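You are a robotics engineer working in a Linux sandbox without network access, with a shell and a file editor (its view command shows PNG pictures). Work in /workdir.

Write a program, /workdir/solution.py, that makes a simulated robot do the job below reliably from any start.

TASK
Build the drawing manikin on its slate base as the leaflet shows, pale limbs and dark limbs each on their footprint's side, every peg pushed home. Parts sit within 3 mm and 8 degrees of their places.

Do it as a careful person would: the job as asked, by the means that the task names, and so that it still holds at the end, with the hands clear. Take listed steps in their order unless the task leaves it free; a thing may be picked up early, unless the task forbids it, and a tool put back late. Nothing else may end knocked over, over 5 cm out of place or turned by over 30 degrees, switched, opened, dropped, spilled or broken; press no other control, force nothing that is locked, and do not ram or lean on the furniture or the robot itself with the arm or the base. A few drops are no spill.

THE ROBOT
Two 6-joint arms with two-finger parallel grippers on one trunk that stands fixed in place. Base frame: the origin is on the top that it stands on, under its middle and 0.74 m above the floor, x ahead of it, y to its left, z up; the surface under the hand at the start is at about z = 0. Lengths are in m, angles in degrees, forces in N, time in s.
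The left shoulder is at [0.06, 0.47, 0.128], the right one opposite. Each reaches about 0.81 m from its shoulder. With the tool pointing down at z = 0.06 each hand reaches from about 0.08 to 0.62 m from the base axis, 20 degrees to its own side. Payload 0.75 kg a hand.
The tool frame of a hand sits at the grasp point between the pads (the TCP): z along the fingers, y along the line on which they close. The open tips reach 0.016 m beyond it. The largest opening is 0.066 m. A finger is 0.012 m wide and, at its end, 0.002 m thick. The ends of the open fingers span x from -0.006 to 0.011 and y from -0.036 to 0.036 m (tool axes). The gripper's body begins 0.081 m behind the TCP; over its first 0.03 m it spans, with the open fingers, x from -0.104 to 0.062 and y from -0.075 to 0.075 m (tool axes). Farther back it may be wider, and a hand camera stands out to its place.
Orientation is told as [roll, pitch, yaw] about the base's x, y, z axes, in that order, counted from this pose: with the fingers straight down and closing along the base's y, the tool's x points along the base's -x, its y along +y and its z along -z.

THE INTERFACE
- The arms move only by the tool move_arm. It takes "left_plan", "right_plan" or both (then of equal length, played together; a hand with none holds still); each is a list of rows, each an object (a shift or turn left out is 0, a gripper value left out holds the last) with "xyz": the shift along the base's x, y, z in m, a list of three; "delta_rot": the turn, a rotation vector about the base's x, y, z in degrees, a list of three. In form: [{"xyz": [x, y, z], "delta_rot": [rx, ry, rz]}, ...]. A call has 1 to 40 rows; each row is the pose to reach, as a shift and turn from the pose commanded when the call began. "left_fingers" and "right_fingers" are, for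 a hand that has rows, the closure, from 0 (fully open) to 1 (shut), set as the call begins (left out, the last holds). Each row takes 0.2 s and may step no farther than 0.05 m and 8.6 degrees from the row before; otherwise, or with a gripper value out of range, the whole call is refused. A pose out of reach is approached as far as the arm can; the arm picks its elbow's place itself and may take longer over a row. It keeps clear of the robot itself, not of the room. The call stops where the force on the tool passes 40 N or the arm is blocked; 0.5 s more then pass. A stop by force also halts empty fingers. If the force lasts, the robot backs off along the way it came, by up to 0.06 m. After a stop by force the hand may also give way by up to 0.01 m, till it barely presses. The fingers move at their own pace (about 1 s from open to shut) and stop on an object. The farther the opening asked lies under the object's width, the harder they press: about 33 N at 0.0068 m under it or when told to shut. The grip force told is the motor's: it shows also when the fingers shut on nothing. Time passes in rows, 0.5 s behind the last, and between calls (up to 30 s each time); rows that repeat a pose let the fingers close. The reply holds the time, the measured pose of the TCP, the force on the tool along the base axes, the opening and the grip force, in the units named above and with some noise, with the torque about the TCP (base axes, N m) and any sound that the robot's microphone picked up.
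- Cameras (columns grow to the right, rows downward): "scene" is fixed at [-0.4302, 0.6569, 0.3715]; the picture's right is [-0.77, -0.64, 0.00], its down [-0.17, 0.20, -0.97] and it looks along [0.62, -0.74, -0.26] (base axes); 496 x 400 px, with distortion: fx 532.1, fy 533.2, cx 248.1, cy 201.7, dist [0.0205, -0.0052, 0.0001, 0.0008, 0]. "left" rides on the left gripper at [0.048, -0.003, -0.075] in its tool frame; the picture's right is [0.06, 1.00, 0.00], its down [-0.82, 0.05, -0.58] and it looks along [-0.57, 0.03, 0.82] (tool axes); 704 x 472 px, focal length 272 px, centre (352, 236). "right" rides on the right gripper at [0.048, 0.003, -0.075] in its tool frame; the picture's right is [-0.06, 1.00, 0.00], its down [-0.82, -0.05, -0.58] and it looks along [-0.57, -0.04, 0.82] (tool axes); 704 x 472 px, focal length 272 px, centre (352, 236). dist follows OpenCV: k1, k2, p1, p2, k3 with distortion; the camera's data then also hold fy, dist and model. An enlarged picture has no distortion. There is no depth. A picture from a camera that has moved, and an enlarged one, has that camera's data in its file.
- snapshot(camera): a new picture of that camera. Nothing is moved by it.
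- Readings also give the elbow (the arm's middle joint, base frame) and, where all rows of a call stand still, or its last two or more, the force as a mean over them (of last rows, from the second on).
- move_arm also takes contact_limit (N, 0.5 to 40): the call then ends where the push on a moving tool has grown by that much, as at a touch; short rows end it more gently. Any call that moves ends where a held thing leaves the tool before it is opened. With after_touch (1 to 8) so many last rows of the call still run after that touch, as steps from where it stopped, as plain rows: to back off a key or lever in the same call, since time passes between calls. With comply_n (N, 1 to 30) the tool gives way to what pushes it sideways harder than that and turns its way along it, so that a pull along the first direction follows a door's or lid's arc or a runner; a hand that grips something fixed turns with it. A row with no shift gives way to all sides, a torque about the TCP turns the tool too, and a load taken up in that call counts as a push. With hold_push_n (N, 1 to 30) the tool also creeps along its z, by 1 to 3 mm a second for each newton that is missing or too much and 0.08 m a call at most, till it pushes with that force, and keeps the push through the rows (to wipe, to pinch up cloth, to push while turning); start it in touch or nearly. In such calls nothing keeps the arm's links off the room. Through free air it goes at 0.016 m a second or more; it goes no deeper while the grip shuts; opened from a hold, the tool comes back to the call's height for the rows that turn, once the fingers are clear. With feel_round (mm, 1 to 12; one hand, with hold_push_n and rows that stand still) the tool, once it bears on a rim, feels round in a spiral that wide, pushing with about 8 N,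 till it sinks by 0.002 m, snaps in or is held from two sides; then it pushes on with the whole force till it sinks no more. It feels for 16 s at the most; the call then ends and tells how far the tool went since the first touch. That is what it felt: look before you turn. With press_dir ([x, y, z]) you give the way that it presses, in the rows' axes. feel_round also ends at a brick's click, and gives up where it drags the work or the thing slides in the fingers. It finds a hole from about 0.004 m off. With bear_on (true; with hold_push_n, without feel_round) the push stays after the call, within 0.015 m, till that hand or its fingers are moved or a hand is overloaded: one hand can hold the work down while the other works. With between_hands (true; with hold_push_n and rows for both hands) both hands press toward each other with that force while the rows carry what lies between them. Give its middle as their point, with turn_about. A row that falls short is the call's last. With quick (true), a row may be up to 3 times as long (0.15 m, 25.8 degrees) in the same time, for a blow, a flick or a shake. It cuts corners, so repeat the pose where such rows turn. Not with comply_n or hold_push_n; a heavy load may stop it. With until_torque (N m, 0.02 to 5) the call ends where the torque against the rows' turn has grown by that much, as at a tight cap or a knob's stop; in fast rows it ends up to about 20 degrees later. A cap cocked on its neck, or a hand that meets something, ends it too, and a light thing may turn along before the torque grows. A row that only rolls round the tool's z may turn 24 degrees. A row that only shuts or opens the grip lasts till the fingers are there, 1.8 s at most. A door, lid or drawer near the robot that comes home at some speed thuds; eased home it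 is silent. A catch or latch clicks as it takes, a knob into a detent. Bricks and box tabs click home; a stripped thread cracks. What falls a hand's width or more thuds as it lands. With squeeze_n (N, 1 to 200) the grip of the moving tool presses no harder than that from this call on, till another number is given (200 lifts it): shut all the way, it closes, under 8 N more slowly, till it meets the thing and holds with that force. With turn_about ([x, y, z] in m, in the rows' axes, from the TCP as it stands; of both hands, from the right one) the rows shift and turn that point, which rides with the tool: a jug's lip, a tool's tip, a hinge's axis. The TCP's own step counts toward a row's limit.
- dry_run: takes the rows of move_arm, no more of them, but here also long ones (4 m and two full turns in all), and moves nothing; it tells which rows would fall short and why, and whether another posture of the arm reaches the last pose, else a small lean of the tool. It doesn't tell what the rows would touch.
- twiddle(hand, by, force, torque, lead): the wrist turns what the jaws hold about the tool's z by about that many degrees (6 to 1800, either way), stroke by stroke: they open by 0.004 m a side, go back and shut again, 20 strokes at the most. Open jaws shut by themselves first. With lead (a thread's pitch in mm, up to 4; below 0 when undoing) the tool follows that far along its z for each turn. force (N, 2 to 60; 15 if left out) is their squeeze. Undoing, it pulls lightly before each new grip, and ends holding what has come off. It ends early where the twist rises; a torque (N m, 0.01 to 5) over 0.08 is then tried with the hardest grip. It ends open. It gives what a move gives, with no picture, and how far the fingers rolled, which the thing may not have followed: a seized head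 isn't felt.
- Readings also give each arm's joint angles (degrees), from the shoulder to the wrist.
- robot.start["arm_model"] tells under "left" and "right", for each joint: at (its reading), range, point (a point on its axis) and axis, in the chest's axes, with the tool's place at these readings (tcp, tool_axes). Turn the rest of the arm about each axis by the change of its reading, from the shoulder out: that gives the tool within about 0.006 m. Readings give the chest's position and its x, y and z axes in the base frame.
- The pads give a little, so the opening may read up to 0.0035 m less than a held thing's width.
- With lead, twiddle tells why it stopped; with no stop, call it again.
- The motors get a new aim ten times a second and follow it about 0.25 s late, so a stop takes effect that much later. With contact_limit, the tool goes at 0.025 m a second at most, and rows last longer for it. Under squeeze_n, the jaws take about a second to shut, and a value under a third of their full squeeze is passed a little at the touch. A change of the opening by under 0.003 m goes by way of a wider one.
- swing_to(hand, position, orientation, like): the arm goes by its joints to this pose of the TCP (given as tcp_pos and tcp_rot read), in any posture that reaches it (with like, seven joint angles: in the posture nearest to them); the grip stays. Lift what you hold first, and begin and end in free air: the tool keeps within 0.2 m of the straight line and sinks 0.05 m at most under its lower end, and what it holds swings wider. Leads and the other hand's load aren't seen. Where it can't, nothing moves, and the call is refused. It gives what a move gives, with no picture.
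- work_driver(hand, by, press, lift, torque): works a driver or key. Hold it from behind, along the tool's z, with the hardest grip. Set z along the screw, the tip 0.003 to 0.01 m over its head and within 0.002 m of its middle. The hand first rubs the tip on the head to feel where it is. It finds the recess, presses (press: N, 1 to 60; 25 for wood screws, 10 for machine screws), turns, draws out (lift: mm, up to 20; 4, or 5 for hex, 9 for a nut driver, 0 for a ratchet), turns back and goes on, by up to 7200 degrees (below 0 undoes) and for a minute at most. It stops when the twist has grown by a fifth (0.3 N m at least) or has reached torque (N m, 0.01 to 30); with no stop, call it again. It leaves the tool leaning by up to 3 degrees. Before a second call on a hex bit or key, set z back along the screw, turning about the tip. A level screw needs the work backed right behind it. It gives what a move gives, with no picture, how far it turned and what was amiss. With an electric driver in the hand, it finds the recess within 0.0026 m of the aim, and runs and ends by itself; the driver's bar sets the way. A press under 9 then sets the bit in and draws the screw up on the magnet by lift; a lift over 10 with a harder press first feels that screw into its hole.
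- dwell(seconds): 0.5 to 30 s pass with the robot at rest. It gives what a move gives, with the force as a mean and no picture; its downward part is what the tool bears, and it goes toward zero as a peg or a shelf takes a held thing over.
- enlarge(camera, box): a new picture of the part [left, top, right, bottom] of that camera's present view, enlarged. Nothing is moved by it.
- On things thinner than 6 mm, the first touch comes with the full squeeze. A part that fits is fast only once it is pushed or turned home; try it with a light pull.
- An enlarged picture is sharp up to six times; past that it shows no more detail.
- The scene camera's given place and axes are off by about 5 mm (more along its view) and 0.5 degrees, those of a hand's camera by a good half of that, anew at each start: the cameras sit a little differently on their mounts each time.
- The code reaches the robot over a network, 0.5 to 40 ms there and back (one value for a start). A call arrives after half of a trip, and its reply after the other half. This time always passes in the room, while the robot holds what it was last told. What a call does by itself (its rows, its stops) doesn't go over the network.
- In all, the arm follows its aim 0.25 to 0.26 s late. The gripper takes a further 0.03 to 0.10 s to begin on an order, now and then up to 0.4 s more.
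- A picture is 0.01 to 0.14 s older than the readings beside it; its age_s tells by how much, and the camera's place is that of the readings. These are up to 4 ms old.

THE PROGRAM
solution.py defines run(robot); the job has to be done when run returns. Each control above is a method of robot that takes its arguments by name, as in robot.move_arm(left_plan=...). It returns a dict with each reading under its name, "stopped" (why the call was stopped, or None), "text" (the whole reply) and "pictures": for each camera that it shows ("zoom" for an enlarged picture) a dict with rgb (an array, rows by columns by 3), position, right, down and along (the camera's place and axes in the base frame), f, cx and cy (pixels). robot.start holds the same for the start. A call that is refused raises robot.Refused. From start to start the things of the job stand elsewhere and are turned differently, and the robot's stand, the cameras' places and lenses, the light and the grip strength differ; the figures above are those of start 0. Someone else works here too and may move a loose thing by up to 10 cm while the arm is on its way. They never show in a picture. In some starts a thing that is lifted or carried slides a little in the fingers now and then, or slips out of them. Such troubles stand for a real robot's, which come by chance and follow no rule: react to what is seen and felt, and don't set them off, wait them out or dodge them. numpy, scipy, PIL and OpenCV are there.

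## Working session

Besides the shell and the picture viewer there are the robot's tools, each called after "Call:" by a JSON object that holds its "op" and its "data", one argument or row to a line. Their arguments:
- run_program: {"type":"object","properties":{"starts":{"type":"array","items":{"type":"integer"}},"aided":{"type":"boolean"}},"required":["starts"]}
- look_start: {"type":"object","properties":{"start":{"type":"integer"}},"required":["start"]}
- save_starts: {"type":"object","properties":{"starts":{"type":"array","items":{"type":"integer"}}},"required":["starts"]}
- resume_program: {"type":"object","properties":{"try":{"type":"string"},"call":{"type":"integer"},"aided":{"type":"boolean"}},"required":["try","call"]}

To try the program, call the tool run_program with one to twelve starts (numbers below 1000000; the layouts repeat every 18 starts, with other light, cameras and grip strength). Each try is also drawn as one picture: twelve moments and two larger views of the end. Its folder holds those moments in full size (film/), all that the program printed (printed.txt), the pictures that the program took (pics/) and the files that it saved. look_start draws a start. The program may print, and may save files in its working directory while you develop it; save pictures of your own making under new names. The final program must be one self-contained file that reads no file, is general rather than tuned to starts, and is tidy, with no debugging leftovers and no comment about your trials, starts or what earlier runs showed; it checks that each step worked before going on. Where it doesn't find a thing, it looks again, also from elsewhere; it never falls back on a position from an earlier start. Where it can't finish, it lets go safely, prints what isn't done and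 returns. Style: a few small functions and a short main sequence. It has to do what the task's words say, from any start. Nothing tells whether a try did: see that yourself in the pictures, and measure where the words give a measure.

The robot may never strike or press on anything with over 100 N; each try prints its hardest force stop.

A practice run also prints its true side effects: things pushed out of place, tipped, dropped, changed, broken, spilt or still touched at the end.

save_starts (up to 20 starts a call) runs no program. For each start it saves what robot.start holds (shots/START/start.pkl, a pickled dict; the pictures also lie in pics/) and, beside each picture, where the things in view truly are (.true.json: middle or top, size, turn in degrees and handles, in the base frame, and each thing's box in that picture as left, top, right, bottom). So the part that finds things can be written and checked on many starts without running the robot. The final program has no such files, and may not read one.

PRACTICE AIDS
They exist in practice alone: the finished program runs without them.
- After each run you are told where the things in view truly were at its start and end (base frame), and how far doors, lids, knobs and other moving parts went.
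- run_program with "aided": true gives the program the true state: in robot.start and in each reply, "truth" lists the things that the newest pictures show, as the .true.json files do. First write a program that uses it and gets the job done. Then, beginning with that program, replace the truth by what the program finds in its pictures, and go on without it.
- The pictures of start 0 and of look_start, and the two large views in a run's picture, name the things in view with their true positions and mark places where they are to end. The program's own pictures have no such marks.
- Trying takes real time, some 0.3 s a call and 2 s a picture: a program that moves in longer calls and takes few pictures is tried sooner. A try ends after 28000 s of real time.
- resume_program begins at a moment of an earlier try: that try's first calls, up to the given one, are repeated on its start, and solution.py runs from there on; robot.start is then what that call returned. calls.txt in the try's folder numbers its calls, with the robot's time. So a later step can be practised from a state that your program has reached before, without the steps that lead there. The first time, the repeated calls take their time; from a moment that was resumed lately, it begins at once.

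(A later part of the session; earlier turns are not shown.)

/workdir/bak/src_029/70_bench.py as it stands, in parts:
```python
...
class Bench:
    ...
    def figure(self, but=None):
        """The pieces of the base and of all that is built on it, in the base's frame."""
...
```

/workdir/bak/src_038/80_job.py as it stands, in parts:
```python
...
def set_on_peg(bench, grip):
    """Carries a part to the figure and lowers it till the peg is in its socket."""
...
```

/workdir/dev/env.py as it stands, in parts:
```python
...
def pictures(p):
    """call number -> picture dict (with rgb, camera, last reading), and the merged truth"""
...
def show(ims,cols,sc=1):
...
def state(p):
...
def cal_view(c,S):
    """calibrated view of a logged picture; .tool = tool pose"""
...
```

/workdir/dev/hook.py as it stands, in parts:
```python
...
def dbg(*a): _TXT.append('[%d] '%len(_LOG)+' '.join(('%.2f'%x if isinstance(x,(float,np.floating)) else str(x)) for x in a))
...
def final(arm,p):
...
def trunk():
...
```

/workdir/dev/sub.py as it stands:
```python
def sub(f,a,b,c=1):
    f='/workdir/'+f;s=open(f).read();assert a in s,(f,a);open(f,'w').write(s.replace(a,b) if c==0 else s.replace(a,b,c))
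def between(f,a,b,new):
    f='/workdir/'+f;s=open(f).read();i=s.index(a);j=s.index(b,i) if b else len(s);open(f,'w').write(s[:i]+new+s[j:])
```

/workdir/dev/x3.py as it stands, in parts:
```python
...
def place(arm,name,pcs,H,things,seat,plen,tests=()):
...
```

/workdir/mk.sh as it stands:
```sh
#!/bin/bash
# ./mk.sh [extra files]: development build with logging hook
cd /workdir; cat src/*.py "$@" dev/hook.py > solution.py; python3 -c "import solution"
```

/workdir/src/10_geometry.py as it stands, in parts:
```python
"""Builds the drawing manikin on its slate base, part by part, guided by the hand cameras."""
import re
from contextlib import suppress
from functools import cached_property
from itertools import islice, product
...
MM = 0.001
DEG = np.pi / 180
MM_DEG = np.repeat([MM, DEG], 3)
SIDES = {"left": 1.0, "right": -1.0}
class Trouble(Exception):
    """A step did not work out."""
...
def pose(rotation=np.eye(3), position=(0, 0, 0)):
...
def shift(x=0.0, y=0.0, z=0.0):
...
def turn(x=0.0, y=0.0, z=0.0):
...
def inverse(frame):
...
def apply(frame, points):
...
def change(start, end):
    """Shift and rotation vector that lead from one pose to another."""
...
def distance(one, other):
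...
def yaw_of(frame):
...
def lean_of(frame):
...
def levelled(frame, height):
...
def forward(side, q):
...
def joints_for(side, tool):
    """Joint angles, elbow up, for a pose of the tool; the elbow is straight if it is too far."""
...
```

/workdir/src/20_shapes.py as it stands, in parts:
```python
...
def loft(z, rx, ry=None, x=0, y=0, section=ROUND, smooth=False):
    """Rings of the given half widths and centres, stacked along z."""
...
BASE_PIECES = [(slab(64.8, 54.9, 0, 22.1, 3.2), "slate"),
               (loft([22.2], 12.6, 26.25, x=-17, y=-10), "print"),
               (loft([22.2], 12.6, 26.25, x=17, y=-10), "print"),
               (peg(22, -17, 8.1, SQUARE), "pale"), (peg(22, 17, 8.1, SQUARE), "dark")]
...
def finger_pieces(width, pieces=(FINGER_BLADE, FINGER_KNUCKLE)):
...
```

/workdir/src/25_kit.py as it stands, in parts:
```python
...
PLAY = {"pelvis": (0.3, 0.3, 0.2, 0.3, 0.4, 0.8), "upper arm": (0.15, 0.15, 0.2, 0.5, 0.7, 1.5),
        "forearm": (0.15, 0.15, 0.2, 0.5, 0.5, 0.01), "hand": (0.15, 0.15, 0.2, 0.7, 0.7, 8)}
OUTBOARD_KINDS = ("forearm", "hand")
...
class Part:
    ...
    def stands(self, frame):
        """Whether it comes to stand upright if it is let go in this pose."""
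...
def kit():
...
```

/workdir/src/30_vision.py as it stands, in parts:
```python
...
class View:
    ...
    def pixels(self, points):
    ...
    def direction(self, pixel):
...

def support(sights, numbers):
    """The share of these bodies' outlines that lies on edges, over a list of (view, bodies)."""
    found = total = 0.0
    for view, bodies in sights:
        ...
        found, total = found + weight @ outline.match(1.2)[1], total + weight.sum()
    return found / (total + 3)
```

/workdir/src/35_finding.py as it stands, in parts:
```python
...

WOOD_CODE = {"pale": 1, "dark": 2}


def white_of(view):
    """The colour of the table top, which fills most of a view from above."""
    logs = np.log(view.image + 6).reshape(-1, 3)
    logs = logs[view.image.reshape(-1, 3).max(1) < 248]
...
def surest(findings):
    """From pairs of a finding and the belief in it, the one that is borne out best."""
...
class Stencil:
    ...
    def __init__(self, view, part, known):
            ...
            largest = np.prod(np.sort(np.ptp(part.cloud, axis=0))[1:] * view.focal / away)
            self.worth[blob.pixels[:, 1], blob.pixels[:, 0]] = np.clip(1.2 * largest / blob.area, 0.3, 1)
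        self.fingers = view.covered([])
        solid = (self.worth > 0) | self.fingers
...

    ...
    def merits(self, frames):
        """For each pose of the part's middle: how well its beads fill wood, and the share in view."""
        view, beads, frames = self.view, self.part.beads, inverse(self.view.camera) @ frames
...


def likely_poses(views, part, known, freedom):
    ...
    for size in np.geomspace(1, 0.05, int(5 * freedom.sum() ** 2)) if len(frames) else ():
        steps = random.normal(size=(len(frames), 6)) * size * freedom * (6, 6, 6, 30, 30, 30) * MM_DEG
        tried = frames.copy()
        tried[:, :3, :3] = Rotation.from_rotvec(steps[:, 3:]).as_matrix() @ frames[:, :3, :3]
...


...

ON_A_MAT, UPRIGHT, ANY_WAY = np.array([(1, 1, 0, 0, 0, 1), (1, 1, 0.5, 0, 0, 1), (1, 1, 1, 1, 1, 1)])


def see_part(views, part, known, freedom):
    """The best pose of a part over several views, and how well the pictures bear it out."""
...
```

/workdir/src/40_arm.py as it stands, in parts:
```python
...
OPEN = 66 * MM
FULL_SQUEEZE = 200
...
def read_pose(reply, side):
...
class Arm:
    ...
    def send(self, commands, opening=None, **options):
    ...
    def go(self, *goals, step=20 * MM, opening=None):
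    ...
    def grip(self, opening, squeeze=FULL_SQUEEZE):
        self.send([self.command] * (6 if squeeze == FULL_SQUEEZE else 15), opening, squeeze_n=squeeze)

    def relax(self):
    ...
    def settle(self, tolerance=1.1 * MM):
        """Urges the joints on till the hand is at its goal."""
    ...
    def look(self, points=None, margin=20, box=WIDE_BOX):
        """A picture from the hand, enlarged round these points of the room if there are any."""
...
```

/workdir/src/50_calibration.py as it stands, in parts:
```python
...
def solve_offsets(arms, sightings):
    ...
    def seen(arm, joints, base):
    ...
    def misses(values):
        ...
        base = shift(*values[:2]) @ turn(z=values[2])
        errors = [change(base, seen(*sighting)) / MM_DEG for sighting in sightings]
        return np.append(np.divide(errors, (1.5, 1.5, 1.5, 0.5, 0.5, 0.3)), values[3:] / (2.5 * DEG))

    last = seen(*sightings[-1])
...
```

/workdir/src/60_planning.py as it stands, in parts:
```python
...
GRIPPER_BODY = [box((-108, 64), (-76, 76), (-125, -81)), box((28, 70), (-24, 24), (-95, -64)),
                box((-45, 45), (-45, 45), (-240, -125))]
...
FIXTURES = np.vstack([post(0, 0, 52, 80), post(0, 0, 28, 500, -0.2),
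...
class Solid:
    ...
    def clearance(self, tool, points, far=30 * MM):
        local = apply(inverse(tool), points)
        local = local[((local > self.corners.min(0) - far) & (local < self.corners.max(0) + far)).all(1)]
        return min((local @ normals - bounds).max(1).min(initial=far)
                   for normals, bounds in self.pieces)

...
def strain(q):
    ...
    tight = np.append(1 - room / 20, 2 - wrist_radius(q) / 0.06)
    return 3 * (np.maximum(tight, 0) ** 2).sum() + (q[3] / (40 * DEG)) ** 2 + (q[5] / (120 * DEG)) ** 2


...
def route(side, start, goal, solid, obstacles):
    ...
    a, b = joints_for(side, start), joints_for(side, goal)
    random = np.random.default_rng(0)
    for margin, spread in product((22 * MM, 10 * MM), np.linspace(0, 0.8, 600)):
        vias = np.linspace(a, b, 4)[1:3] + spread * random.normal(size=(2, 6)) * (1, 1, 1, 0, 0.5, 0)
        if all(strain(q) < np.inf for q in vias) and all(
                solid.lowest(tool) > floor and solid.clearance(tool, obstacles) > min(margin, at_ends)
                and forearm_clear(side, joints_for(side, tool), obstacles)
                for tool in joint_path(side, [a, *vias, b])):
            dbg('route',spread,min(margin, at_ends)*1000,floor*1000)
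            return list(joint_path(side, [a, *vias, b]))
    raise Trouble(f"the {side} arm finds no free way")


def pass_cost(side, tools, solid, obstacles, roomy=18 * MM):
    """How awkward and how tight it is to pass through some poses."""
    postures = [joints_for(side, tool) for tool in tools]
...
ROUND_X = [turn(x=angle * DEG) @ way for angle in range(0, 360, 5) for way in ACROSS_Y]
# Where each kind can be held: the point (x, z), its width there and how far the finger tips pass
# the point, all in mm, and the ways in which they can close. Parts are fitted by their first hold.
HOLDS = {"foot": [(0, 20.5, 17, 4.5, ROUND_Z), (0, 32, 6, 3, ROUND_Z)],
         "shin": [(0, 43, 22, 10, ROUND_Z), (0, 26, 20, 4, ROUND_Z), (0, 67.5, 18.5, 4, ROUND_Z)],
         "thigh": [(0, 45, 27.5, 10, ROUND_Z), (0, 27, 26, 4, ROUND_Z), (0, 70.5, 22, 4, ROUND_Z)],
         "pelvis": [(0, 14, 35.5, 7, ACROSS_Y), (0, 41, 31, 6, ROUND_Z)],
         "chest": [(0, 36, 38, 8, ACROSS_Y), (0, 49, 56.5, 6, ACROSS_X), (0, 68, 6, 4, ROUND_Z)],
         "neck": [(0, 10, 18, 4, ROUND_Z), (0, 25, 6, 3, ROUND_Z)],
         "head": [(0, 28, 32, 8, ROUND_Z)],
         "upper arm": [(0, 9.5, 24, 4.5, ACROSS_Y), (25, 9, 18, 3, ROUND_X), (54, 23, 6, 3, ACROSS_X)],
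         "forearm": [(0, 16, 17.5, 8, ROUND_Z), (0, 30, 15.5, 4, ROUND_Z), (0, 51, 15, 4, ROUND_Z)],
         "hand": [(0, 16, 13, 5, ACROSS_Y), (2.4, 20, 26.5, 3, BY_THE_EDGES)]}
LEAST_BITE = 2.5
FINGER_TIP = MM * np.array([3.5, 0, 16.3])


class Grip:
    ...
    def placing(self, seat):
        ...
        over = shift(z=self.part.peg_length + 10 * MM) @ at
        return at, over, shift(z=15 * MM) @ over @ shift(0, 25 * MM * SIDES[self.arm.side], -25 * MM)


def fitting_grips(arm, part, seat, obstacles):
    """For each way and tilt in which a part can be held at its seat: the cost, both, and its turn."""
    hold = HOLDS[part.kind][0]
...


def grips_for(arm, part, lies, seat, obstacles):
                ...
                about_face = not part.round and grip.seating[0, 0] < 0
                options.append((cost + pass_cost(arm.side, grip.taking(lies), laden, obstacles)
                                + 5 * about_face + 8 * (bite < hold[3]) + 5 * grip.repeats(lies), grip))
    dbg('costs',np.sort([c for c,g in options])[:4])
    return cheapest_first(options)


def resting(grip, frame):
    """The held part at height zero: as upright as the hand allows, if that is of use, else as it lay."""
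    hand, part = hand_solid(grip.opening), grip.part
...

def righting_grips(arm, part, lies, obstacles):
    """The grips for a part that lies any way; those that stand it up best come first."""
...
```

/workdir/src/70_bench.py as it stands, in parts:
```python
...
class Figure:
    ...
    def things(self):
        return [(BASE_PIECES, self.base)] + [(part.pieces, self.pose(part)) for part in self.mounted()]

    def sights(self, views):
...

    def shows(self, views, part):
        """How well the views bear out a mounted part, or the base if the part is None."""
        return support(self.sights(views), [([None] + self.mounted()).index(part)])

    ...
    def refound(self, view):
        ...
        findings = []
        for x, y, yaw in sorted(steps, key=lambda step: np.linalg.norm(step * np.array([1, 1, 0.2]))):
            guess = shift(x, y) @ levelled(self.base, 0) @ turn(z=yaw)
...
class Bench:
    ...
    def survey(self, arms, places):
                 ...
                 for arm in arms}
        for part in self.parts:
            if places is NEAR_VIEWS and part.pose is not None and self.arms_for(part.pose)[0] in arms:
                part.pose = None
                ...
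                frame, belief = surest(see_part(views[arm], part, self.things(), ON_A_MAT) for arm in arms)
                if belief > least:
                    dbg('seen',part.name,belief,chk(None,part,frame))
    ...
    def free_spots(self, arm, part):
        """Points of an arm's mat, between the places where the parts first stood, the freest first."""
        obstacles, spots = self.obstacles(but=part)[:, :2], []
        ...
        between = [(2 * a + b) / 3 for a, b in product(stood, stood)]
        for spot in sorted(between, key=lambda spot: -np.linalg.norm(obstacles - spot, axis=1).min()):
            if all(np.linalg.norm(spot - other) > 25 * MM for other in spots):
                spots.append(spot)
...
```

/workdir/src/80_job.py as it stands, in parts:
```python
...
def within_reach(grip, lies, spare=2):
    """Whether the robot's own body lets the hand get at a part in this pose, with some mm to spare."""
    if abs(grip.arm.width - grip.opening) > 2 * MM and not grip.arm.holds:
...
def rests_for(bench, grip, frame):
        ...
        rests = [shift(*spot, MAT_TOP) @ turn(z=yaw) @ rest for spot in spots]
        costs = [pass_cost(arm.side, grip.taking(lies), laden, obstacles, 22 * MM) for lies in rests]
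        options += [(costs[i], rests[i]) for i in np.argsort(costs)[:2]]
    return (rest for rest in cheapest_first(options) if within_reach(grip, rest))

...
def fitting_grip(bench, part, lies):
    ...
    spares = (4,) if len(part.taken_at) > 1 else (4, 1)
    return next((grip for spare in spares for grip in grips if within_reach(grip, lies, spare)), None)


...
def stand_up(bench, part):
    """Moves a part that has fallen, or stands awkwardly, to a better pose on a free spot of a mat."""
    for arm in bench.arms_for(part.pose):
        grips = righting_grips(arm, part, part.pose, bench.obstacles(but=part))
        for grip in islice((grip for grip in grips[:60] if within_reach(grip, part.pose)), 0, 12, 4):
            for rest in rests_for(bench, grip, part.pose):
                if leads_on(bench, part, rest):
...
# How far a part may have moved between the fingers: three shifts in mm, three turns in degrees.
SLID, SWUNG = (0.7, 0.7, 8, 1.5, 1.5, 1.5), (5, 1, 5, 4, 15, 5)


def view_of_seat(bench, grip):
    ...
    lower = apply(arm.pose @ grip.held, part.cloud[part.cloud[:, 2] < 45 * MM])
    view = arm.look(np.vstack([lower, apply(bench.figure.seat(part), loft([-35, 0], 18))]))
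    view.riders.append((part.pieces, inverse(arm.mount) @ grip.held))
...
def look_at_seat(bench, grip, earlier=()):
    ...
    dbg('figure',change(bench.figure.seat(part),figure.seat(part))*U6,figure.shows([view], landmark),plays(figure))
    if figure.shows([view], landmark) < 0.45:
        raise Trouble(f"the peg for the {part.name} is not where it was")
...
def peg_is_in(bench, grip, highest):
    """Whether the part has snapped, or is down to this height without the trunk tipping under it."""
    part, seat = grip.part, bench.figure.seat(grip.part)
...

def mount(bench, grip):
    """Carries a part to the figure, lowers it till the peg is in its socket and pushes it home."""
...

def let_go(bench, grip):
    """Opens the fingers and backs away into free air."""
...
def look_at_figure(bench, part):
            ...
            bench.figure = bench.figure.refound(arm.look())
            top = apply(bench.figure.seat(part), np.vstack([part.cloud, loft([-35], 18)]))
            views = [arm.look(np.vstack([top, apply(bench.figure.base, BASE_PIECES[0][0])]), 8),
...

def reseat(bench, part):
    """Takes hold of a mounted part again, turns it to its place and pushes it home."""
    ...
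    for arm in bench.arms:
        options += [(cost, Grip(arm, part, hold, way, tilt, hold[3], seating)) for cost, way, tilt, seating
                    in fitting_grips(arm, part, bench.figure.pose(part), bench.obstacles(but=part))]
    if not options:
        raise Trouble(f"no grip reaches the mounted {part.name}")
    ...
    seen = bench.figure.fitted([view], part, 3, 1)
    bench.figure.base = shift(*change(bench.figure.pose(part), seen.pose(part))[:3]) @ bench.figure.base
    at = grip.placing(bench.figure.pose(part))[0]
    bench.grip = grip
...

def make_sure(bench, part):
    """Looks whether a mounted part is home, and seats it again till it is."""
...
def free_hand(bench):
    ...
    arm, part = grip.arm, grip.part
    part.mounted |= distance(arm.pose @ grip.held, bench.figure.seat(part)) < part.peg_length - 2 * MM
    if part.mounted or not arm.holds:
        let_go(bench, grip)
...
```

View /tmp/a.png

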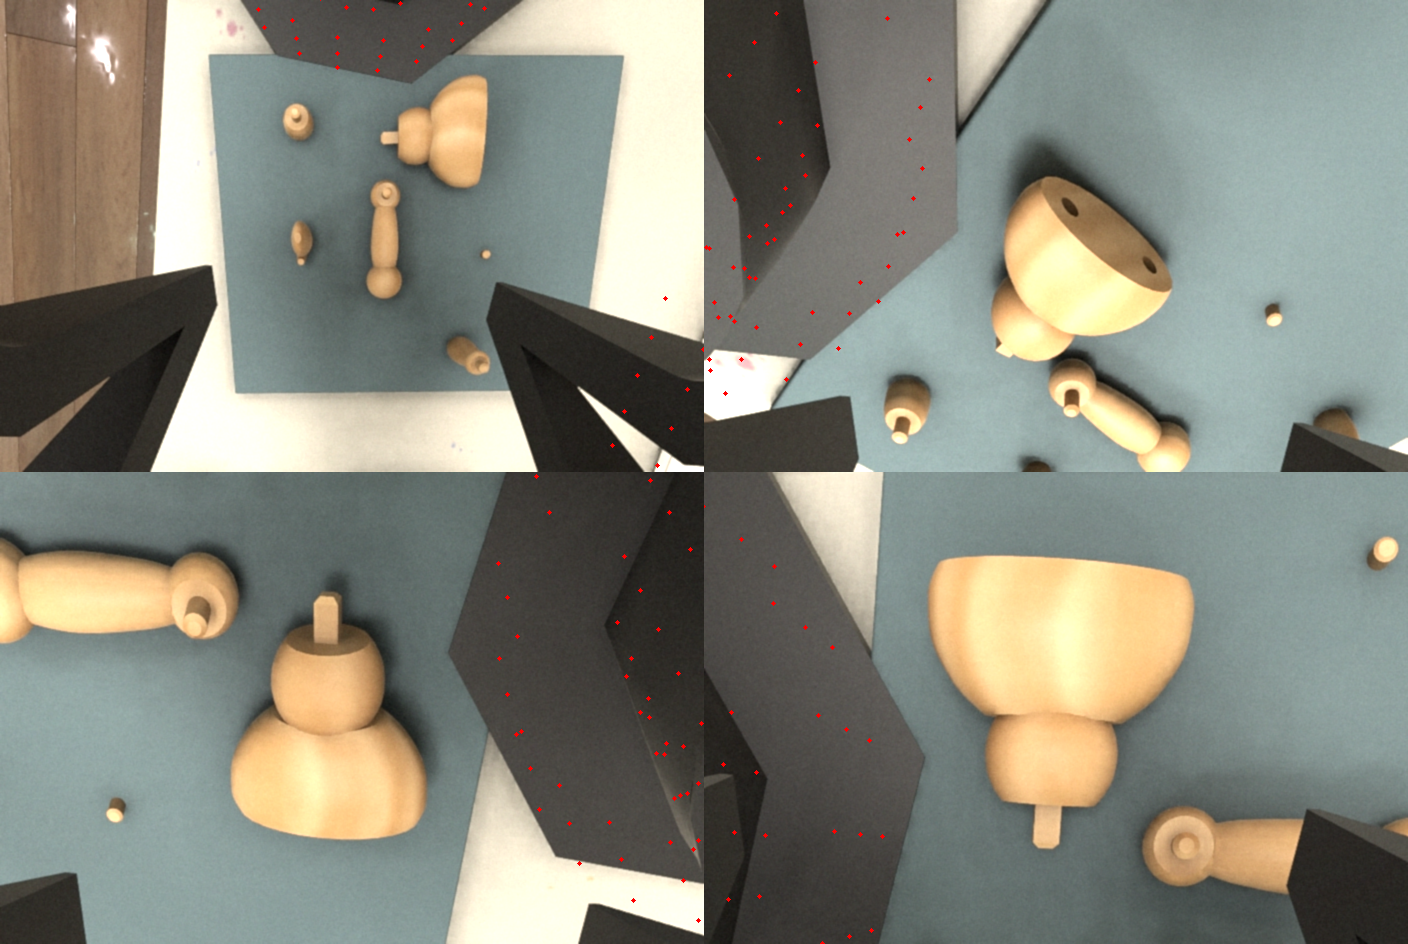

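```bash
cd /workdir && export OMP_NUM_THREADS=1; cat > /tmp/t.py <<'E'
exec(open('/workdir/dev/env.py').read())
r='043_start125';P,_,D=pictures(r);S=state(r)[277]
V={n:cal_view(P[n],S) for n in (279,287,291,300)}
def tri(obs):
    A=np.zeros((3,3));b=np.zeros(3)
    for n,p in obs.items():
        d=V[n].direction(np.array(p,float));M=np.eye(3)-np.outer(d,d);A+=M;b+=M@V[n].camera[:3,3]
    x=np.linalg.solve(A,b);return (x-[.06,.47,0])*1e3
print(tri({279:(413,82),287:(254,231),291:(449,180),300:(220,286)}))
print(tri({279:(275,54),287:(108,358),291:(556,385)}))
print(tri({287:(125,167),291:(605,153),300:(63,305)}))
a=cv2.imread('start0/pics/000_scene.png')[:,:,::-1]
P2,_,_=pictures('042_start74');S2=state('042_start74')[443];v=cal_view(P2[458],S2)
im=np.clip(v.image*2,0,255).astype('u1').copy();p=apply(inverse(v.camera),FIXTURES);p=p[p[:,2]>.02]
for q in v.pixels(p):
    if np.abs(q).max()<2000: cv2.circle(im,(int(q[0]),int(q[1])),1,(255,0,0),-1)
show([cv2.resize(a,(704,568)),cv2.resize(im[::-1,::-1][60:344,0:352],(704,568))],2)
E
python3 /tmp/t.py
```

```text
[  47.64 -102.36   10.3 ]
[   9.75 -102.31   93.71]
[ 31.04 -63.92  10.36]
```

View /tmp/a.png

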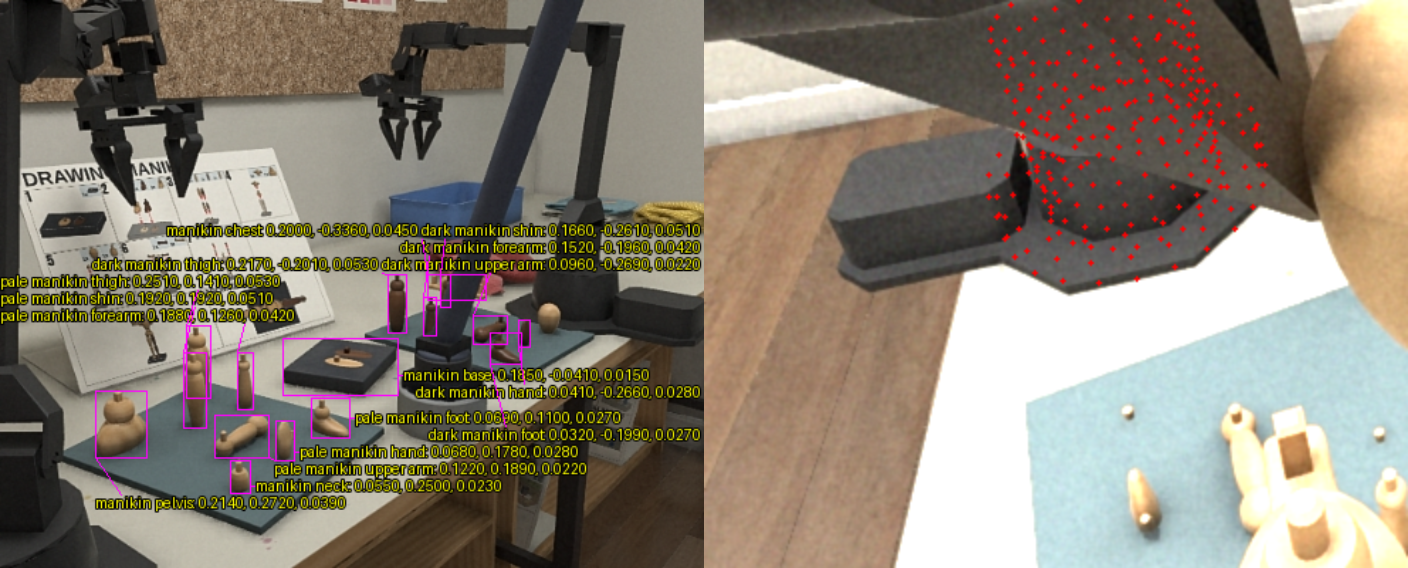

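```bash
cd /workdir && export OMP_NUM_THREADS=1; cat > /tmp/t.py <<'E'
exec(open('/workdir/dev/env.py').read())
r='043_start125';P,_,D=pictures(r);ST=state(r);S=ST[312];a=S['arms'][0]
for k in (257,312,352,440):
    print(k,[(p.name,np.round(d['pose'][:3,3]*1e3),round(yaw_of(d['pose'])/DEG)) for p,d in zip(kit(),ST[k]['parts']) if d['pose'] is not None and d['pose'][1,3]>.2])
for n in (302,304,344,375):
    l=D['log'][n-1];rep=l['reply'];T=forward('left',joints_for('left',read_pose(rep,'left'))+a['offset'])
    print(n,T[:3,3]*1e3,T[:3,0],T[:3,1]);
    for p,d in zip(kit(),S['parts']):
        if d['pose'] is not None and d['pose'][1,3]>0.2:
            pts=apply(d['pose'],np.vstack([c for c,_ in p.pieces]));print('    ',p.name,'body',Solid(GRIPPER_BODY).clearance(T,pts,.08)*1e3,'fingers',Solid([c for c,_ in finger_pieces(.04)]).clearance(T,pts,.08)*1e3)
print(D['log'][303]['reply']['text'][:900]);print(D['log'][303]['kw'])
E
python3 /tmp/t.py; ls runs/043_start125/film
```

```text
257 [('pelvis', array([199., 355.,  10.]), -79), ('neck', array([ 42., 333.,   8.]), -42), ('pale upper arm', array([112., 246.,   9.]), 100), ('pale forearm', array([175., 209.,  10.]), -50), ('pale hand', array([ 54., 263.,  11.]), -80)]
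312 [('pelvis', array([154., 343.,  28.]), -77), ('neck', array([ 41., 333.,   8.]), -51), ('pale upper arm', array([112., 246.,   9.]), 100), ('pale forearm', array([175., 209.,  10.]), -43), ('pale hand', array([ 54., 263.,  11.]), -80)]
352 [('pelvis', array([154., 343.,  28.]), -77), ('neck', array([ 41., 333.,   8.]), -51), ('pale upper arm', array([112., 246.,   9.]), 100), ('pale forearm', array([175., 209.,  10.]), -43), ('pale hand', array([ 54., 263.,  11.]), -80)]
440 [('neck', array([ 41., 333.,   8.]), -51), ('pale upper arm', array([112., 246.,   9.]), 100), ('pale forearm', array([175., 209.,  10.]), -43), ('pale hand', array([ 54., 263.,  11.]), -80)]
302 [105.63 330.4   51.52] [0.89 0.13 0.43] [ 0.22 -0.96 -0.17]
     pelvis body 78.11397942451178 fingers 6.23519212883176
     neck body 68.8965094127563 fingers 39.445226250219726
     pale upper arm body 78.5024580107505 fingers 11.707791551144982
     pale forearm body 75.15624609328054 fingers 67.5681808372765
     pale hand body 45.39970529614092 fingers 40.279291277270495
304 [108.3  328.66  41.67] [0.88 0.17 0.44] [ 0.26 -0.96 -0.14]
     pelvis body 68.76269981320512 fingers 3.3431411684230197
     neck body 59.13392666624682 fingers 36.3750350581643
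     pale upper arm body 71.42449648904261 fingers 5.111231989528429
     pale forearm body 68.48494414250312 fingers 63.21255863617145
     pale hand body 36.09279026775852 fingers 35.63292814198954
344 [106.64 326.76  42.12] [0.88 0.17 0.44] [ 0.25 -0.96 -0.14]
     pelvis body 70.22779401090429 fingers 2.2853368005685546
     neck body 60.70426503631669 fingers 35.039512555691594
     pale upper arm body 71.40105497129552 fingers 3.712505513392302
     pale forearm body 69.10549953218943 fingers 62.58524066295167
     pale hand body 38.27469123112228 fingers 33.99967298488005
375 [109.29 328.79  37.36] [0.97 0.19 0.16] [ 0.22 -0.97 -0.14]
     pelvis body 62.79984446274835 fingers 2.1422042753998642
     neck body 73.42061755468265 fingers 37.20755676252748
     pale upper arm body 70.54207233219601 fingers 4.476990322743498
     pale forearm body 54.308928850647796 fingers 60.777576809235704
     pale hand body 50.305384848169254 fingers 41.62341481322619
t: 487.1
left_tcp_pos: [0.1156, 0.3275, 0.0445]
left_tcp_rot: [-10.4, 28.9, -174.1]
left_contact_force: [-0.7, 2.9, 6.6]
left_wrist_torque: [-0.54, 0.21, -0.09]
left_width: 0.0387
left_grip_force: 0.0
left_joint angles: [100.6, -14.2, 0.0, 150.5, -26.4, 65.8, -55.2]
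left_elbow: [0.0632, 0.4859, 0.4331]
right_tcp_pos: [0.1953, -0.3382, 0.2487]
right_tcp_rot: [-0.4, 1.7, 48.3]
right_contact_force: [0.0, 0.1, -0.5]
right_wrist_torque: [-0.01, 0.01, 0.01]
right_width: 0.0656
right_grip_force: 0.0
right_joint angles: [44.8, -31.1, 0.0, 114.8, -0.5, 97.9, -3.6]
right_elbow: [-0.0141, -0.5429, 0.416]
left joints allow a turn about the tool's z of: [120.0, -230.0]
chest position: [0.0001, 0.0, 0.1279]
chest axes: [[1.0, 0.0, 0.0], [0.0, 1.0, 0.0001], [0.0, -0.0001, 1.0]]
stops so far: 1, the hardest at 40 N
stopped in row 5 (left hand): the force on the tool passed its limit at 40 N (the reading
{'left_plan': [{'xyz': [-0.0002423000277478049, 0.00018229872476649422, -0.004197336844393301], 'delta_rot': [-0.07371133311486586, 0.1026651834639054, -0.040579266740835666]}, {'xyz': [-0.00014495677206947943, 0.00016967348247359793, -0.008268336896787187], 'delta_rot': [-0.16446694188423722, 0.11596126688417811, -0.17333628784095562]}, {'xyz': [-0.00022662232754107337, 0.0002561972621816788, -0.012405116850772419], 'delta_rot': [-0.24637383857021217, 0.17615778888932215, -0.25982331332023173]}, {'xyz': [-0.0003135958370249353, 0.00034426075858240424, -0.016543634121554407], 'delta_rot': [-0.3280731338808545, 0.237831186895455, -0.34576134868335434]}, {'xyz': [-0.0003135958370249353, 0.00034426075858240424, -0.016543634121554407], 'delta_rot': [-0.3280731338808543, 0.23783118689545651, -0.34576134868335345]}]}
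00_0s.png
01_36s.png
02_73s.png
03_142s.png
04_203s.png
05_283s.png
06_394s.png
07_563s.png
08_773s.png
09_907s.png
10_1059s.png
11_1151s.png
```

```bash
cd /workdir && cat > /tmp/e.py <<'E'
exec(open('/workdir/dev/sub.py').read())
V,F,A,C,P,B,J=['src/'+n+'.py' for n in '30_vision 35_finding 40_arm 50_calibration 60_planning 70_bench 80_job'.split()]
sub(V,'''def support(sights, numbers):
    """The share of these bodies' outlines that lies on edges, over a list of (view, bodies)."""
''','''def support(sights, numbers, if_hidden=0):
    """The share of these bodies' outlines that lies on edges, over a list of (view, bodies)."""
''')
sub(V,'return found / (total + 3)','return (found + 3 * if_hidden) / (total + 3)')
sub(B,'def shows(self, views, part):','def shows(self, views, part, if_hidden=0):')
sub(B,'[([None] + self.mounted()).index(part)])','[([None] + self.mounted()).index(part)], if_hidden)')
sub(J,'if figure.shows([view], landmark) < 0.45:','if figure.shows([view], landmark, if_hidden=1 if earlier else 0) < 0.45:')
# long lines
sub(F,'''            self.worth[blob.pixels[:, 1], blob.pixels[:, 0]] = np.clip(1.2 * largest / blob.area, 0.3, 1)
''','''            x, y = blob.pixels.T
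            self.worth[y, x] = np.clip(1.2 * largest / blob.area, 0.3, 1)
''')
sub(F,'''"""For each pose of the part's middle: how well its beads fill wood, and the share in view."""''','''"""For each pose of its middle: how well the part fills wood, and its share in view."""''')
sub(F,'''        steps = random.normal(size=(len(frames), 6)) * size * freedom * (6, 6, 6, 30, 30, 30) * MM_DEG
''','''        stride = size * freedom * (6, 6, 6, 30, 30, 30) * MM_DEG
        steps = stride * random.normal(size=(len(frames), 6))
''')
sub(F,'''ON_A_MAT, UPRIGHT, ANY_WAY = np.array([(1, 1, 0, 0, 0, 1), (1, 1, 0.5, 0, 0, 1), (1, 1, 1, 1, 1, 1)])


''','')
sub(F,'''WOOD_CODE = {"pale": 1, "dark": 2}
''','''WOOD_CODE = {"pale": 1, "dark": 2}
# How free a part that is sought may be in its three shifts and three turns.
ON_A_MAT = np.array([1, 1, 0, 0, 0, 1.0])
UPRIGHT = np.array([1, 1, 0.5, 0, 0, 1])
ANY_WAY = np.ones(6)
''')
sub(A,'''        self.send([self.command] * (6 if squeeze == FULL_SQUEEZE else 15), opening, squeeze_n=squeeze)
''','''        rows = 6 if squeeze == FULL_SQUEEZE else 15
        self.send([self.command] * rows, opening, squeeze_n=squeeze)
''')
sub(C,'''        errors = [change(base, seen(*sighting)) / MM_DEG for sighting in sightings]
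        return np.append(np.divide(errors, (1.5, 1.5, 1.5, 0.5, 0.5, 0.3)), values[3:] / (2.5 * DEG))
''','''        usual = MM_DEG * (1.5, 1.5, 1.5, 0.5, 0.5, 0.3)
        errors = [change(base, seen(*sighting)) / usual for sighting in sightings]
        return np.append(errors, values[3:] / (2.5 * DEG))
''')
sub(P,'''        local = local[((local > self.corners.min(0) - far) & (local < self.corners.max(0) + far)).all(1)]
''','''        low, high = self.corners.min(0) - far, self.corners.max(0) + far
        local = local[((local > low) & (local < high)).all(1)]
''')
sub(P,'''    return 3 * (np.maximum(tight, 0) ** 2).sum() + (q[3] / (40 * DEG)) ** 2 + (q[5] / (120 * DEG)) ** 2
''','''    rolled = (q[3] / (40 * DEG)) ** 2 + (q[5] / (120 * DEG)) ** 2
    return 3 * (np.maximum(tight, 0) ** 2).sum() + rolled
''')
between(P,'    random = np.random.default_rng(0)\n    for margin, spread','    raise Trouble(f"the {side} arm finds','''    random = np.random.default_rng(0)

    def is_free(tool, margin):
        return (solid.lowest(tool) > floor and solid.clearance(tool, obstacles) > margin
                and forearm_clear(side, joints_for(side, tool), obstacles))

    for margin, spread in product((22 * MM, 10 * MM), np.linspace(0, 0.8, 600)):
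        detour = spread * random.normal(size=(2, 6)) * (1, 1, 1, 0, 0.5, 0)
        vias = np.linspace(a, b, 4)[1:3] + detour
        if all(strain(q) < np.inf for q in vias) and all(
                is_free(tool, min(margin, at_ends)) for tool in joint_path(side, [a, *vias, b])):
            dbg('route',spread,min(margin, at_ends)*1000,floor*1000)
            return list(joint_path(side, [a, *vias, b]))
''')
between(P,'HOLDS = {','LEAST_BITE','''HOLDS = {
    "foot": [(0, 20.5, 17, 4.5, ROUND_Z), (0, 32, 6, 3, ROUND_Z)],
    "shin": [(0, 43, 22, 10, ROUND_Z), (0, 26, 20, 4, ROUND_Z), (0, 67.5, 18.5, 4, ROUND_Z)],
    "thigh": [(0, 45, 27.5, 10, ROUND_Z), (0, 27, 26, 4, ROUND_Z), (0, 70.5, 22, 4, ROUND_Z)],
    "pelvis": [(0, 14, 35.5, 7, ACROSS_Y), (0, 41, 31, 6, ROUND_Z)],
    "chest": [(0, 36, 38, 8, ACROSS_Y), (0, 49, 56.5, 6, ACROSS_X), (0, 68, 6, 4, ROUND_Z)],
    "neck": [(0, 10, 18, 4, ROUND_Z), (0, 25, 6, 3, ROUND_Z)],
    "head": [(0, 28, 32, 8, ROUND_Z)],
    "upper arm": [(0, 9.5, 24, 4.5, ACROSS_Y), (25, 9, 18, 3, ROUND_X), (54, 23, 6, 3, ACROSS_X)],
    "forearm": [(0, 16, 17.5, 8, ROUND_Z), (0, 30, 15.5, 4, ROUND_Z), (0, 51, 15, 4, ROUND_Z)],
    "hand": [(0, 16, 13, 5, ACROSS_Y), (2.4, 20, 26.5, 3, BY_THE_EDGES)],
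}
''')
sub(P,'''        return at, over, shift(z=15 * MM) @ over @ shift(0, 25 * MM * SIDES[self.arm.side], -25 * MM)
''','''        aside = shift(0, 25 * MM * SIDES[self.arm.side], -25 * MM)
        return at, over, shift(z=15 * MM) @ over @ aside
''')
sub(P,'"""For each way and tilt in which a part can be held at its seat: the cost, both, and its turn."""','"""Cost, way, tilt and the part\'s turn for each grip that can hold it at its seat."""')
sub(P,'''                options.append((cost + pass_cost(arm.side, grip.taking(lies), laden, obstacles)
                                + 5 * about_face + 8 * (bite < hold[3]) + 5 * grip.repeats(lies), grip))
''','''                dislike = 5 * about_face + 8 * (bite < hold[3]) + 5 * grip.repeats(lies)
                taking = pass_cost(arm.side, grip.taking(lies), laden, obstacles)
                options.append((cost + taking + dislike, grip))
''')
sub(P,'"""The held part at height zero: as upright as the hand allows, if that is of use, else as it lay."""','"""The held part at height zero: as upright as the hand allows if that helps, else as it lay."""')
between(P,'def righting_grips','    return cheapest_first(options)','''def righting_cost(grip, lies):
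    """Low for a firm grip that can set the part down upright, from above."""
    rest = resting(grip, lies)
    drop = apply(rest, grip.part.cloud)[:, 2].min()
    return (lean_of(rest) / (2 * DEG) + drop / MM + 8 * (rest @ inverse(grip.held))[2, 2]
            + 40 * MM / grip.width + 12 * grip.repeats(lies))


def righting_grips(arm, part, lies, obstacles):
    """The grips for a part that lies any way; those that stand it up best come first."""
    ground, options = apply(lies, part.cloud)[:, 2].min(), []
    own = apply(lies, np.vstack([part.cloud, scatter(part.pieces)]))
    holds = HOLDS[part.kind][:1 if part.stands(lies) else None]
    for hold, bite in ((hold, bite) for hold in holds for bite in {hold[3], 4, LEAST_BITE}):
        sample = Grip(arm, part, hold, np.eye(4), 0, bite)
        hands = [hand_solid(sample.opening), hand_solid(sample.width + 3 * MM)]
        for way, tilt in product(hold[4], np.arange(-178, 180, 4) * DEG):
            slant = abs((lies @ way)[2, 1])
            if slant > (0.65 if hold[4] is ROUND_X else 0.25):
                continue
            grip = Grip(arm, part, hold, way, tilt, bite)
            at = lies @ inverse(grip.held)
            if hands[0].lowest(at) > ground and all(hand.clearance(at, own) > 0 for hand in hands):
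                cost = pass_cost(arm.side, grip.taking(lies), hands[0], obstacles, 16 * MM)
                if cost < np.inf:
                    cost += righting_cost(grip, lies) + 10 * slant**2 + 10 / bite
                    options.append((cost, grip))
''')
sub(B,'''        return [(BASE_PIECES, self.base)] + [(part.pieces, self.pose(part)) for part in self.mounted()]
''','''        parts = [(part.pieces, self.pose(part)) for part in self.mounted()]
        return [(BASE_PIECES, self.base), *parts]
''')
sub(B,'key=lambda step: np.linalg.norm(step * np.array([1, 1, 0.2]))):','key=lambda step: np.square(step) @ (1, 1, 0.04)):')
between(B,'        for part in self.parts:\n            if places is NEAR_VIEWS','                if belief > least:','''        for part in self.parts if places is NEAR_VIEWS else ():
            if part.pose is not None and self.arms_for(part.pose)[0] in arms:
                part.pose = None
        largest_first = sorted(self.parts, key=lambda part: -part.volume)
        for least, part in product((0.75, 0.6), largest_first):
            if part.pose is None and not part.mounted:
                frame, belief = surest(see_part(views[arm], part, self.things(), ON_A_MAT)
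                                       for arm in arms)
''')
sub(B,'"""Points of an arm\'s mat, between the places where the parts first stood, the freest first."""','"""Points of an arm\'s mat, between the parts\' first places, the freest first."""')
sub(B,'''        for spot in sorted(between, key=lambda spot: -np.linalg.norm(obstacles - spot, axis=1).min()):
''','''        between.sort(key=lambda spot: -np.linalg.norm(obstacles - spot, axis=1).min())
        for spot in between:
''')
sub(J,'"""Whether the robot\'s own body lets the hand get at a part in this pose, with some mm to spare."""','"""Whether the robot\'s own body lets the hand get at a part, with some mm to spare."""')
sub(J,'''        costs = [pass_cost(arm.side, grip.taking(lies), laden, obstacles, 22 * MM) for lies in rests]
''','''        costs = [pass_cost(arm.side, grip.taking(lies), laden, obstacles, 22 * MM)
                 for lies in rests]
''')
sub(J,'''    return next((grip for spare in spares for grip in grips if within_reach(grip, lies, spare)), None)
''','''    reaching = (grip for spare in spares for grip in grips if within_reach(grip, lies, spare))
    return next(reaching, None)
''')
sub(J,'"""Moves a part that has fallen, or stands awkwardly, to a better pose on a free spot of a mat."""','"""Moves a part that has fallen, or stands awkwardly, to a better pose on a mat."""')
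sub(J,'''        for grip in islice((grip for grip in grips[:60] if within_reach(grip, part.pose)), 0, 12, 4):
''','''        reaching = (grip for grip in grips[:60] if within_reach(grip, part.pose))
        for grip in islice(reaching, 0, 12, 4):
''')
sub(J,'"""Whether the part has snapped, or is down to this height without the trunk tipping under it."""','"""Whether the part has snapped, or is down to this height without tipping the trunk."""')
sub(J,'''        options += [(cost, Grip(arm, part, hold, way, tilt, hold[3], seating)) for cost, way, tilt, seating
                    in fitting_grips(arm, part, bench.figure.pose(part), bench.obstacles(but=part))]
''','''        ways = fitting_grips(arm, part, bench.figure.pose(part), bench.obstacles(but=part))
        options += [(cost, Grip(arm, part, hold, way, tilt, hold[3], seating))
                    for cost, way, tilt, seating in ways]
''')
sub(J,'''    bench.figure.base = shift(*change(bench.figure.pose(part), seen.pose(part))[:3]) @ bench.figure.base
''','''    error = change(bench.figure.pose(part), seen.pose(part))[:3]
    bench.figure.base = shift(*error) @ bench.figure.base
''')
sub(J,'''    part.mounted |= distance(arm.pose @ grip.held, bench.figure.seat(part)) < part.peg_length - 2 * MM
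''','''    if distance(arm.pose @ grip.held, bench.figure.seat(part)) < part.peg_length - 2 * MM:
        part.mounted = True
''')
E
python3 /tmp/e.py; grep -n -v "dbg(" src/*.py | awk -F: '{l=$0; sub(/^[^:]*:[^:]*:/,"",l); if(length(l)>100) print}' | cut -c5-; grep -n "hold\[" src/*.py | cut -c1-150
```

```text
60_planning.py:237:        if sole - lowest < 8 * MM * part.steady and (part.stands(turned) or part.kind == "upper arm"):
src/60_planning.py:155:        x, z, width = MM * np.array(hold[:3])
src/60_planning.py:161:        self.squeeze = 4 if hold[4] is BY_THE_EDGES else FULL_SQUEEZE
src/60_planning.py:203:    hand = hand_solid(Grip(arm, part, hold, np.eye(4), 0, hold[3]).opening)
src/60_planning.py:204:    for way, tilt in product(hold[4][:1 if part.round else None], np.arange(0, 75, 5) * DEG):
src/60_planning.py:205:        grips = [Grip(arm, part, hold, way, tilt, hold[3], twist) for twist in part.alike()]
src/60_planning.py:216:        for bite in (hold[3], LEAST_BITE):
src/60_planning.py:222:                dislike = 5 * about_face + 8 * (bite < hold[3]) + 5 * grip.repeats(lies)
src/60_planning.py:255:    for hold, bite in ((hold, bite) for hold in holds for bite in {hold[3], 4, LEAST_BITE}):
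src/60_planning.py:258:        for way, tilt in product(hold[4], np.arange(-178, 180, 4) * DEG):
src/60_planning.py:260:            if slant > (0.65 if hold[4] is ROUND_X else 0.25):
src/80_job.py:320:        options += [(cost, Grip(arm, part, hold, way, tilt, hold[3], seating))
```

```bash
cd /workdir && cat > /tmp/e.py <<'E'
exec(open('/workdir/dev/sub.py').read())
import re
V,F,A,C,P,B,J=['src/'+n+'.py' for n in '30_vision 35_finding 40_arm 50_calibration 60_planning 70_bench 80_job'.split()]
sub(P,'''        if sole - lowest < 8 * MM * part.steady and (part.stands(turned) or part.kind == "upper arm"):
''','''        helps = part.stands(turned) or part.kind == "upper arm"
        if helps and sole - lowest < 8 * MM * part.steady:
''')
between(P,'# Where each kind can be held','LEAST_BITE','''# Where each kind can be held: the point, its width there and how far the finger tips pass the
# point, all in mm, and the ways in which they can close. Parts are fitted by their first hold.
Hold = namedtuple("Hold", "z width bite ways x", defaults=(ROUND_Z, 0))
HOLDS = {
    "foot": [Hold(20.5, 17, 4.5), Hold(32, 6, 3)],
    "shin": [Hold(43, 22, 10), Hold(26, 20, 4), Hold(67.5, 18.5, 4)],
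    "thigh": [Hold(45, 27.5, 10), Hold(27, 26, 4), Hold(70.5, 22, 4)],
    "pelvis": [Hold(14, 35.5, 7, ACROSS_Y), Hold(41, 31, 6)],
    "chest": [Hold(36, 38, 8, ACROSS_Y), Hold(49, 56.5, 6, ACROSS_X), Hold(68, 6, 4)],
    "neck": [Hold(10, 18, 4), Hold(25, 6, 3)],
    "head": [Hold(28, 32, 8)],
    "upper arm": [Hold(9.5, 24, 4.5, ACROSS_Y), Hold(9, 18, 3, ROUND_X, x=25),
                  Hold(23, 6, 3, ACROSS_X, x=54)],
    "forearm": [Hold(16, 17.5, 8), Hold(30, 15.5, 4), Hold(51, 15, 4)],
    "hand": [Hold(16, 13, 5, ACROSS_Y), Hold(20, 26.5, 3, BY_THE_EDGES, x=2.4)],
}
''')
sub(P,'MM * np.array(hold[:3])','hold.x * MM, hold.z * MM, hold.width * MM')
for f in (P,J):
    s=open(f).read().replace('hold[3]','hold.bite').replace('hold[4]','hold.ways');open(f,'w').write(s)
sub('src/10_geometry.py','import re\n','import re\nfrom collections import namedtuple\n')
between(J,'def mount(','def let_go','''def set_on_peg(bench, grip, seat):
    """Lowers the part toward a seat and pushes it home; tells whether it went on."""
    part = grip.part
    entry = part.peg_length - 3.7 * MM
    descend(grip, seat @ grip.seating, entry, 2 if part.kind in PLAY else 4)
    # The head's socket is so tight that it grips the peg from its very tip.
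    if not peg_is_in(bench, grip, entry + 2.2 * MM * (part.kind == "head")):
        return False
    push_home(bench, grip)
    if not (part.snapped or part.kind in PLAY):
        see_held(grip, view_of_seat(bench, grip), bench.figure.things())
    return peg_is_in(bench, grip, (7.5 if part.kind == "head" else 4.5) * MM)


def mount(bench, grip):
    """Carries a part to the figure and sets it on its peg; after a miss it aims a little aside."""
    arm, part = grip.arm, grip.part
    bench.figure = Figure(bench.parts, levelled(bench.figure.base, 0))
    bench.travel(arm, grip.placing(bench.figure.seat(part))[2], grip.load())
    outward = np.sign(part.place[0, 3] or -SIDES[arm.side]) * bench.figure.base[:3, 0]
    # An outboard peg swings outward under a touch, so a socket had better wait for it there.
    for aside in np.array([0, 0.9, -0.8, 0, 1.6, -1.4]) + 0.5 * (part.kind in OUTBOARD_KINDS):
        view = look_at_seat(bench, grip)
        arm.go(grip.placing(bench.figure.seat(part))[1], step=10 * MM)
        look_at_seat(bench, grip, [view])
        seat = shift(*outward * aside * MM) @ bench.figure.seat(part)
        part.mounted = set_on_peg(bench, grip, seat)
        if part.mounted:
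            return
        dbg('MISSED',final(arm,part))
        # A part that meets the peg early hangs lower in the hand than was thought.
        grip.held = grip.held @ shift(z=min(part.peg_length - grip.height_over(seat), 0))
        lift_off(grip)
        arm.go(grip.placing(seat)[2], step=10 * MM)
    raise Trouble(f"the {part.name} does not find its peg")


''')
between(J,'def reseat(','def make_sure','''def grip_on_figure(bench, part):
    """The easiest grip, of either arm, for a part that is mounted."""
    hold, options = HOLDS[part.kind][0], []
    for arm in bench.arms:
        ways = fitting_grips(arm, part, bench.figure.pose(part), bench.obstacles(but=part))
        options += [(cost, Grip(arm, part, hold, way, tilt, hold.bite, seating))
                    for cost, way, tilt, seating in ways]
    if not options:
        raise Trouble(f"no grip reaches the mounted {part.name}")
    return cheapest_first(options)[0]


def reseat(bench, part):
    """Takes hold of a mounted part again, turns it to its place and pushes it home."""
    grip, sits = grip_on_figure(bench, part), bench.figure.pose(part)
    arm, back = grip.arm, shift(z=-55 * MM)
    bench.travel(arm, grip.placing(sits)[0] @ back, opening=OPEN)
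    view = arm.look(apply(sits, np.vstack([part.cloud, ROUND_THE_PEG])))
    seen = bench.figure.fitted([view], part, 3, 1).pose(part)
    bench.figure.base = shift(*change(sits, seen)[:3]) @ bench.figure.base
    at = grip.placing(bench.figure.pose(part))[0]
    bench.grip = grip
    arm.go(at @ back, at, step=8 * MM, opening=grip.opening)
    arm.settle(0.8 * MM)
    arm.grip(0)
    grip.closed_on(bench.figure.pose(part) @ grip.seating)
    goal = grip.placing(bench.figure.base @ part.place)[0]
    arm.go(shift(z=max(arm.pose[2, 3] - goal[2, 3], 0)) @ goal)
    arm.settle(0.8 * MM)
    push_home(bench, grip)
    let_go(bench, grip)


''')
sub(J,'loft([-35, 0], 18)','ROUND_THE_PEG');sub(J,'loft([-35], 18)','ROUND_THE_PEG')
sub(J,'''(5, 1, 5, 4, 15, 5)
''','''(5, 1, 5, 4, 15, 5)
ROUND_THE_PEG = loft([-35, 0], 18)  # what a close view shows below a part's seat
''')
E
python3 /tmp/e.py; grep -n -v "dbg(" src/*.py | awk -F: '{l=$0; sub(/^[^:]*:[^:]*:/,"",l); if(length(l)>100) print}' | cut -c5-; ./mk.sh; python3 - <<'E'
import glob,re,collections,numpy as np
d=collections.defaultdict(list)
for f in sorted(glob.glob('runs/04*/dbg.txt')):
    part=None
    for l in open(f):
        m=re.search(r'===== (.*) \d+',l)
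        if m: part=m.group(1)
        m=re.search(r'\] width (\S+) (\S+)',l)
        if m: d[part.split()[-1],m.group(2)].append(float(m.group(1)))
for p,v in d.items(): print(p,len(v),np.round(np.percentile(v,[0,10,50,90,100]),1))
E
cat dev/x7.py dev/x8.py rs.sh
```

```text
('arm', '18.00') 2 [15.9 15.9 16.  16.1 16.1]
('arm', '24.00') 70 [22.4 22.4 22.5 22.7 22.8]
('foot', '17.00') 72 [14.8 15.  15.2 15.4 15.5]
('shin', '22.00') 73 [20.1 20.3 20.6 20.9 21.1]
('thigh', '27.50') 72 [25.2 25.2 25.5 25.9 26.1]
('pelvis', '35.50') 37 [34.  34.2 34.2 34.4 34.6]
('chest', '38.00') 39 [36.1 36.3 36.5 36.6 36.7]
('neck', '18.00') 36 [16.5 16.6 16.8 17.  17.1]
('head', '32.00') 46 [29.3 29.6 29.8 30.2 30.4]
('forearm', '17.50') 66 [16.3 16.3 16.6 16.8 16.8]
('hand', '13.00') 78 [11.2 12.  12.2 12.2 12.3]
('arm', '6.00') 1 [4.5 4.5 4.5 4.5 4.5]
('chest', '56.50') 1 [55.4 55.4 55.4 55.4 55.4]
('pelvis', '31.00') 1 [29. 29. 29. 29. 29.]
_take=take;_rnd=[None];_dropped=set()
def take(bench,grip):
    if _rnd[0] is None: _rnd[0]=np.random.default_rng(int(abs(bench.arms[0].offset[0])*1e7))
    _take(bench,grip);arm=grip.arm;first=grip.part.name not in _dropped;_dropped.add(grip.part.name)
    if first and _rnd[0].random()<0.4:
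        arm.go(shift(*_rnd[0].normal(size=2)*.008,_rnd[0].uniform(-.02,0.02))@arm.goal)
        arm.grip(OPEN);arm.robot.dwell(seconds=2);arm.grip(0);arm.adrift=True
        raise Trouble('injected drop')
_take=take;_rnd=[None];_dropped=set()
def take(bench,grip):
    if _rnd[0] is None: _rnd[0]=np.random.default_rng(int(abs(bench.arms[0].offset[0])*1e7))
    _take(bench,grip);arm=grip.arm;first=grip.part.name not in _dropped;_dropped.add(grip.part.name)
    if first and grip.part.name=='pale hand':
        arm.go(shift(*_rnd[0].normal(size=2)*.008,_rnd[0].uniform(-.04,-0.01))@arm.goal@turn(x=.2))
        arm.grip(OPEN);arm.robot.dwell(seconds=2);arm.grip(0);arm.adrift=True
        raise Trouble('injected drop')
#!/bin/bash
# ./rs.sh run call [extra]: development build that resumes from a kept state
cd /workdir; python3 -c "
import pickle,base64
print('_RESUME=(%d,%r)'%($2,base64.b64encode(pickle.load(open('runs/$1/states.pkl','rb'))[$2])))" > /tmp/resume.py; shift; shift; ./mk.sh /tmp/resume.py "$@"
```

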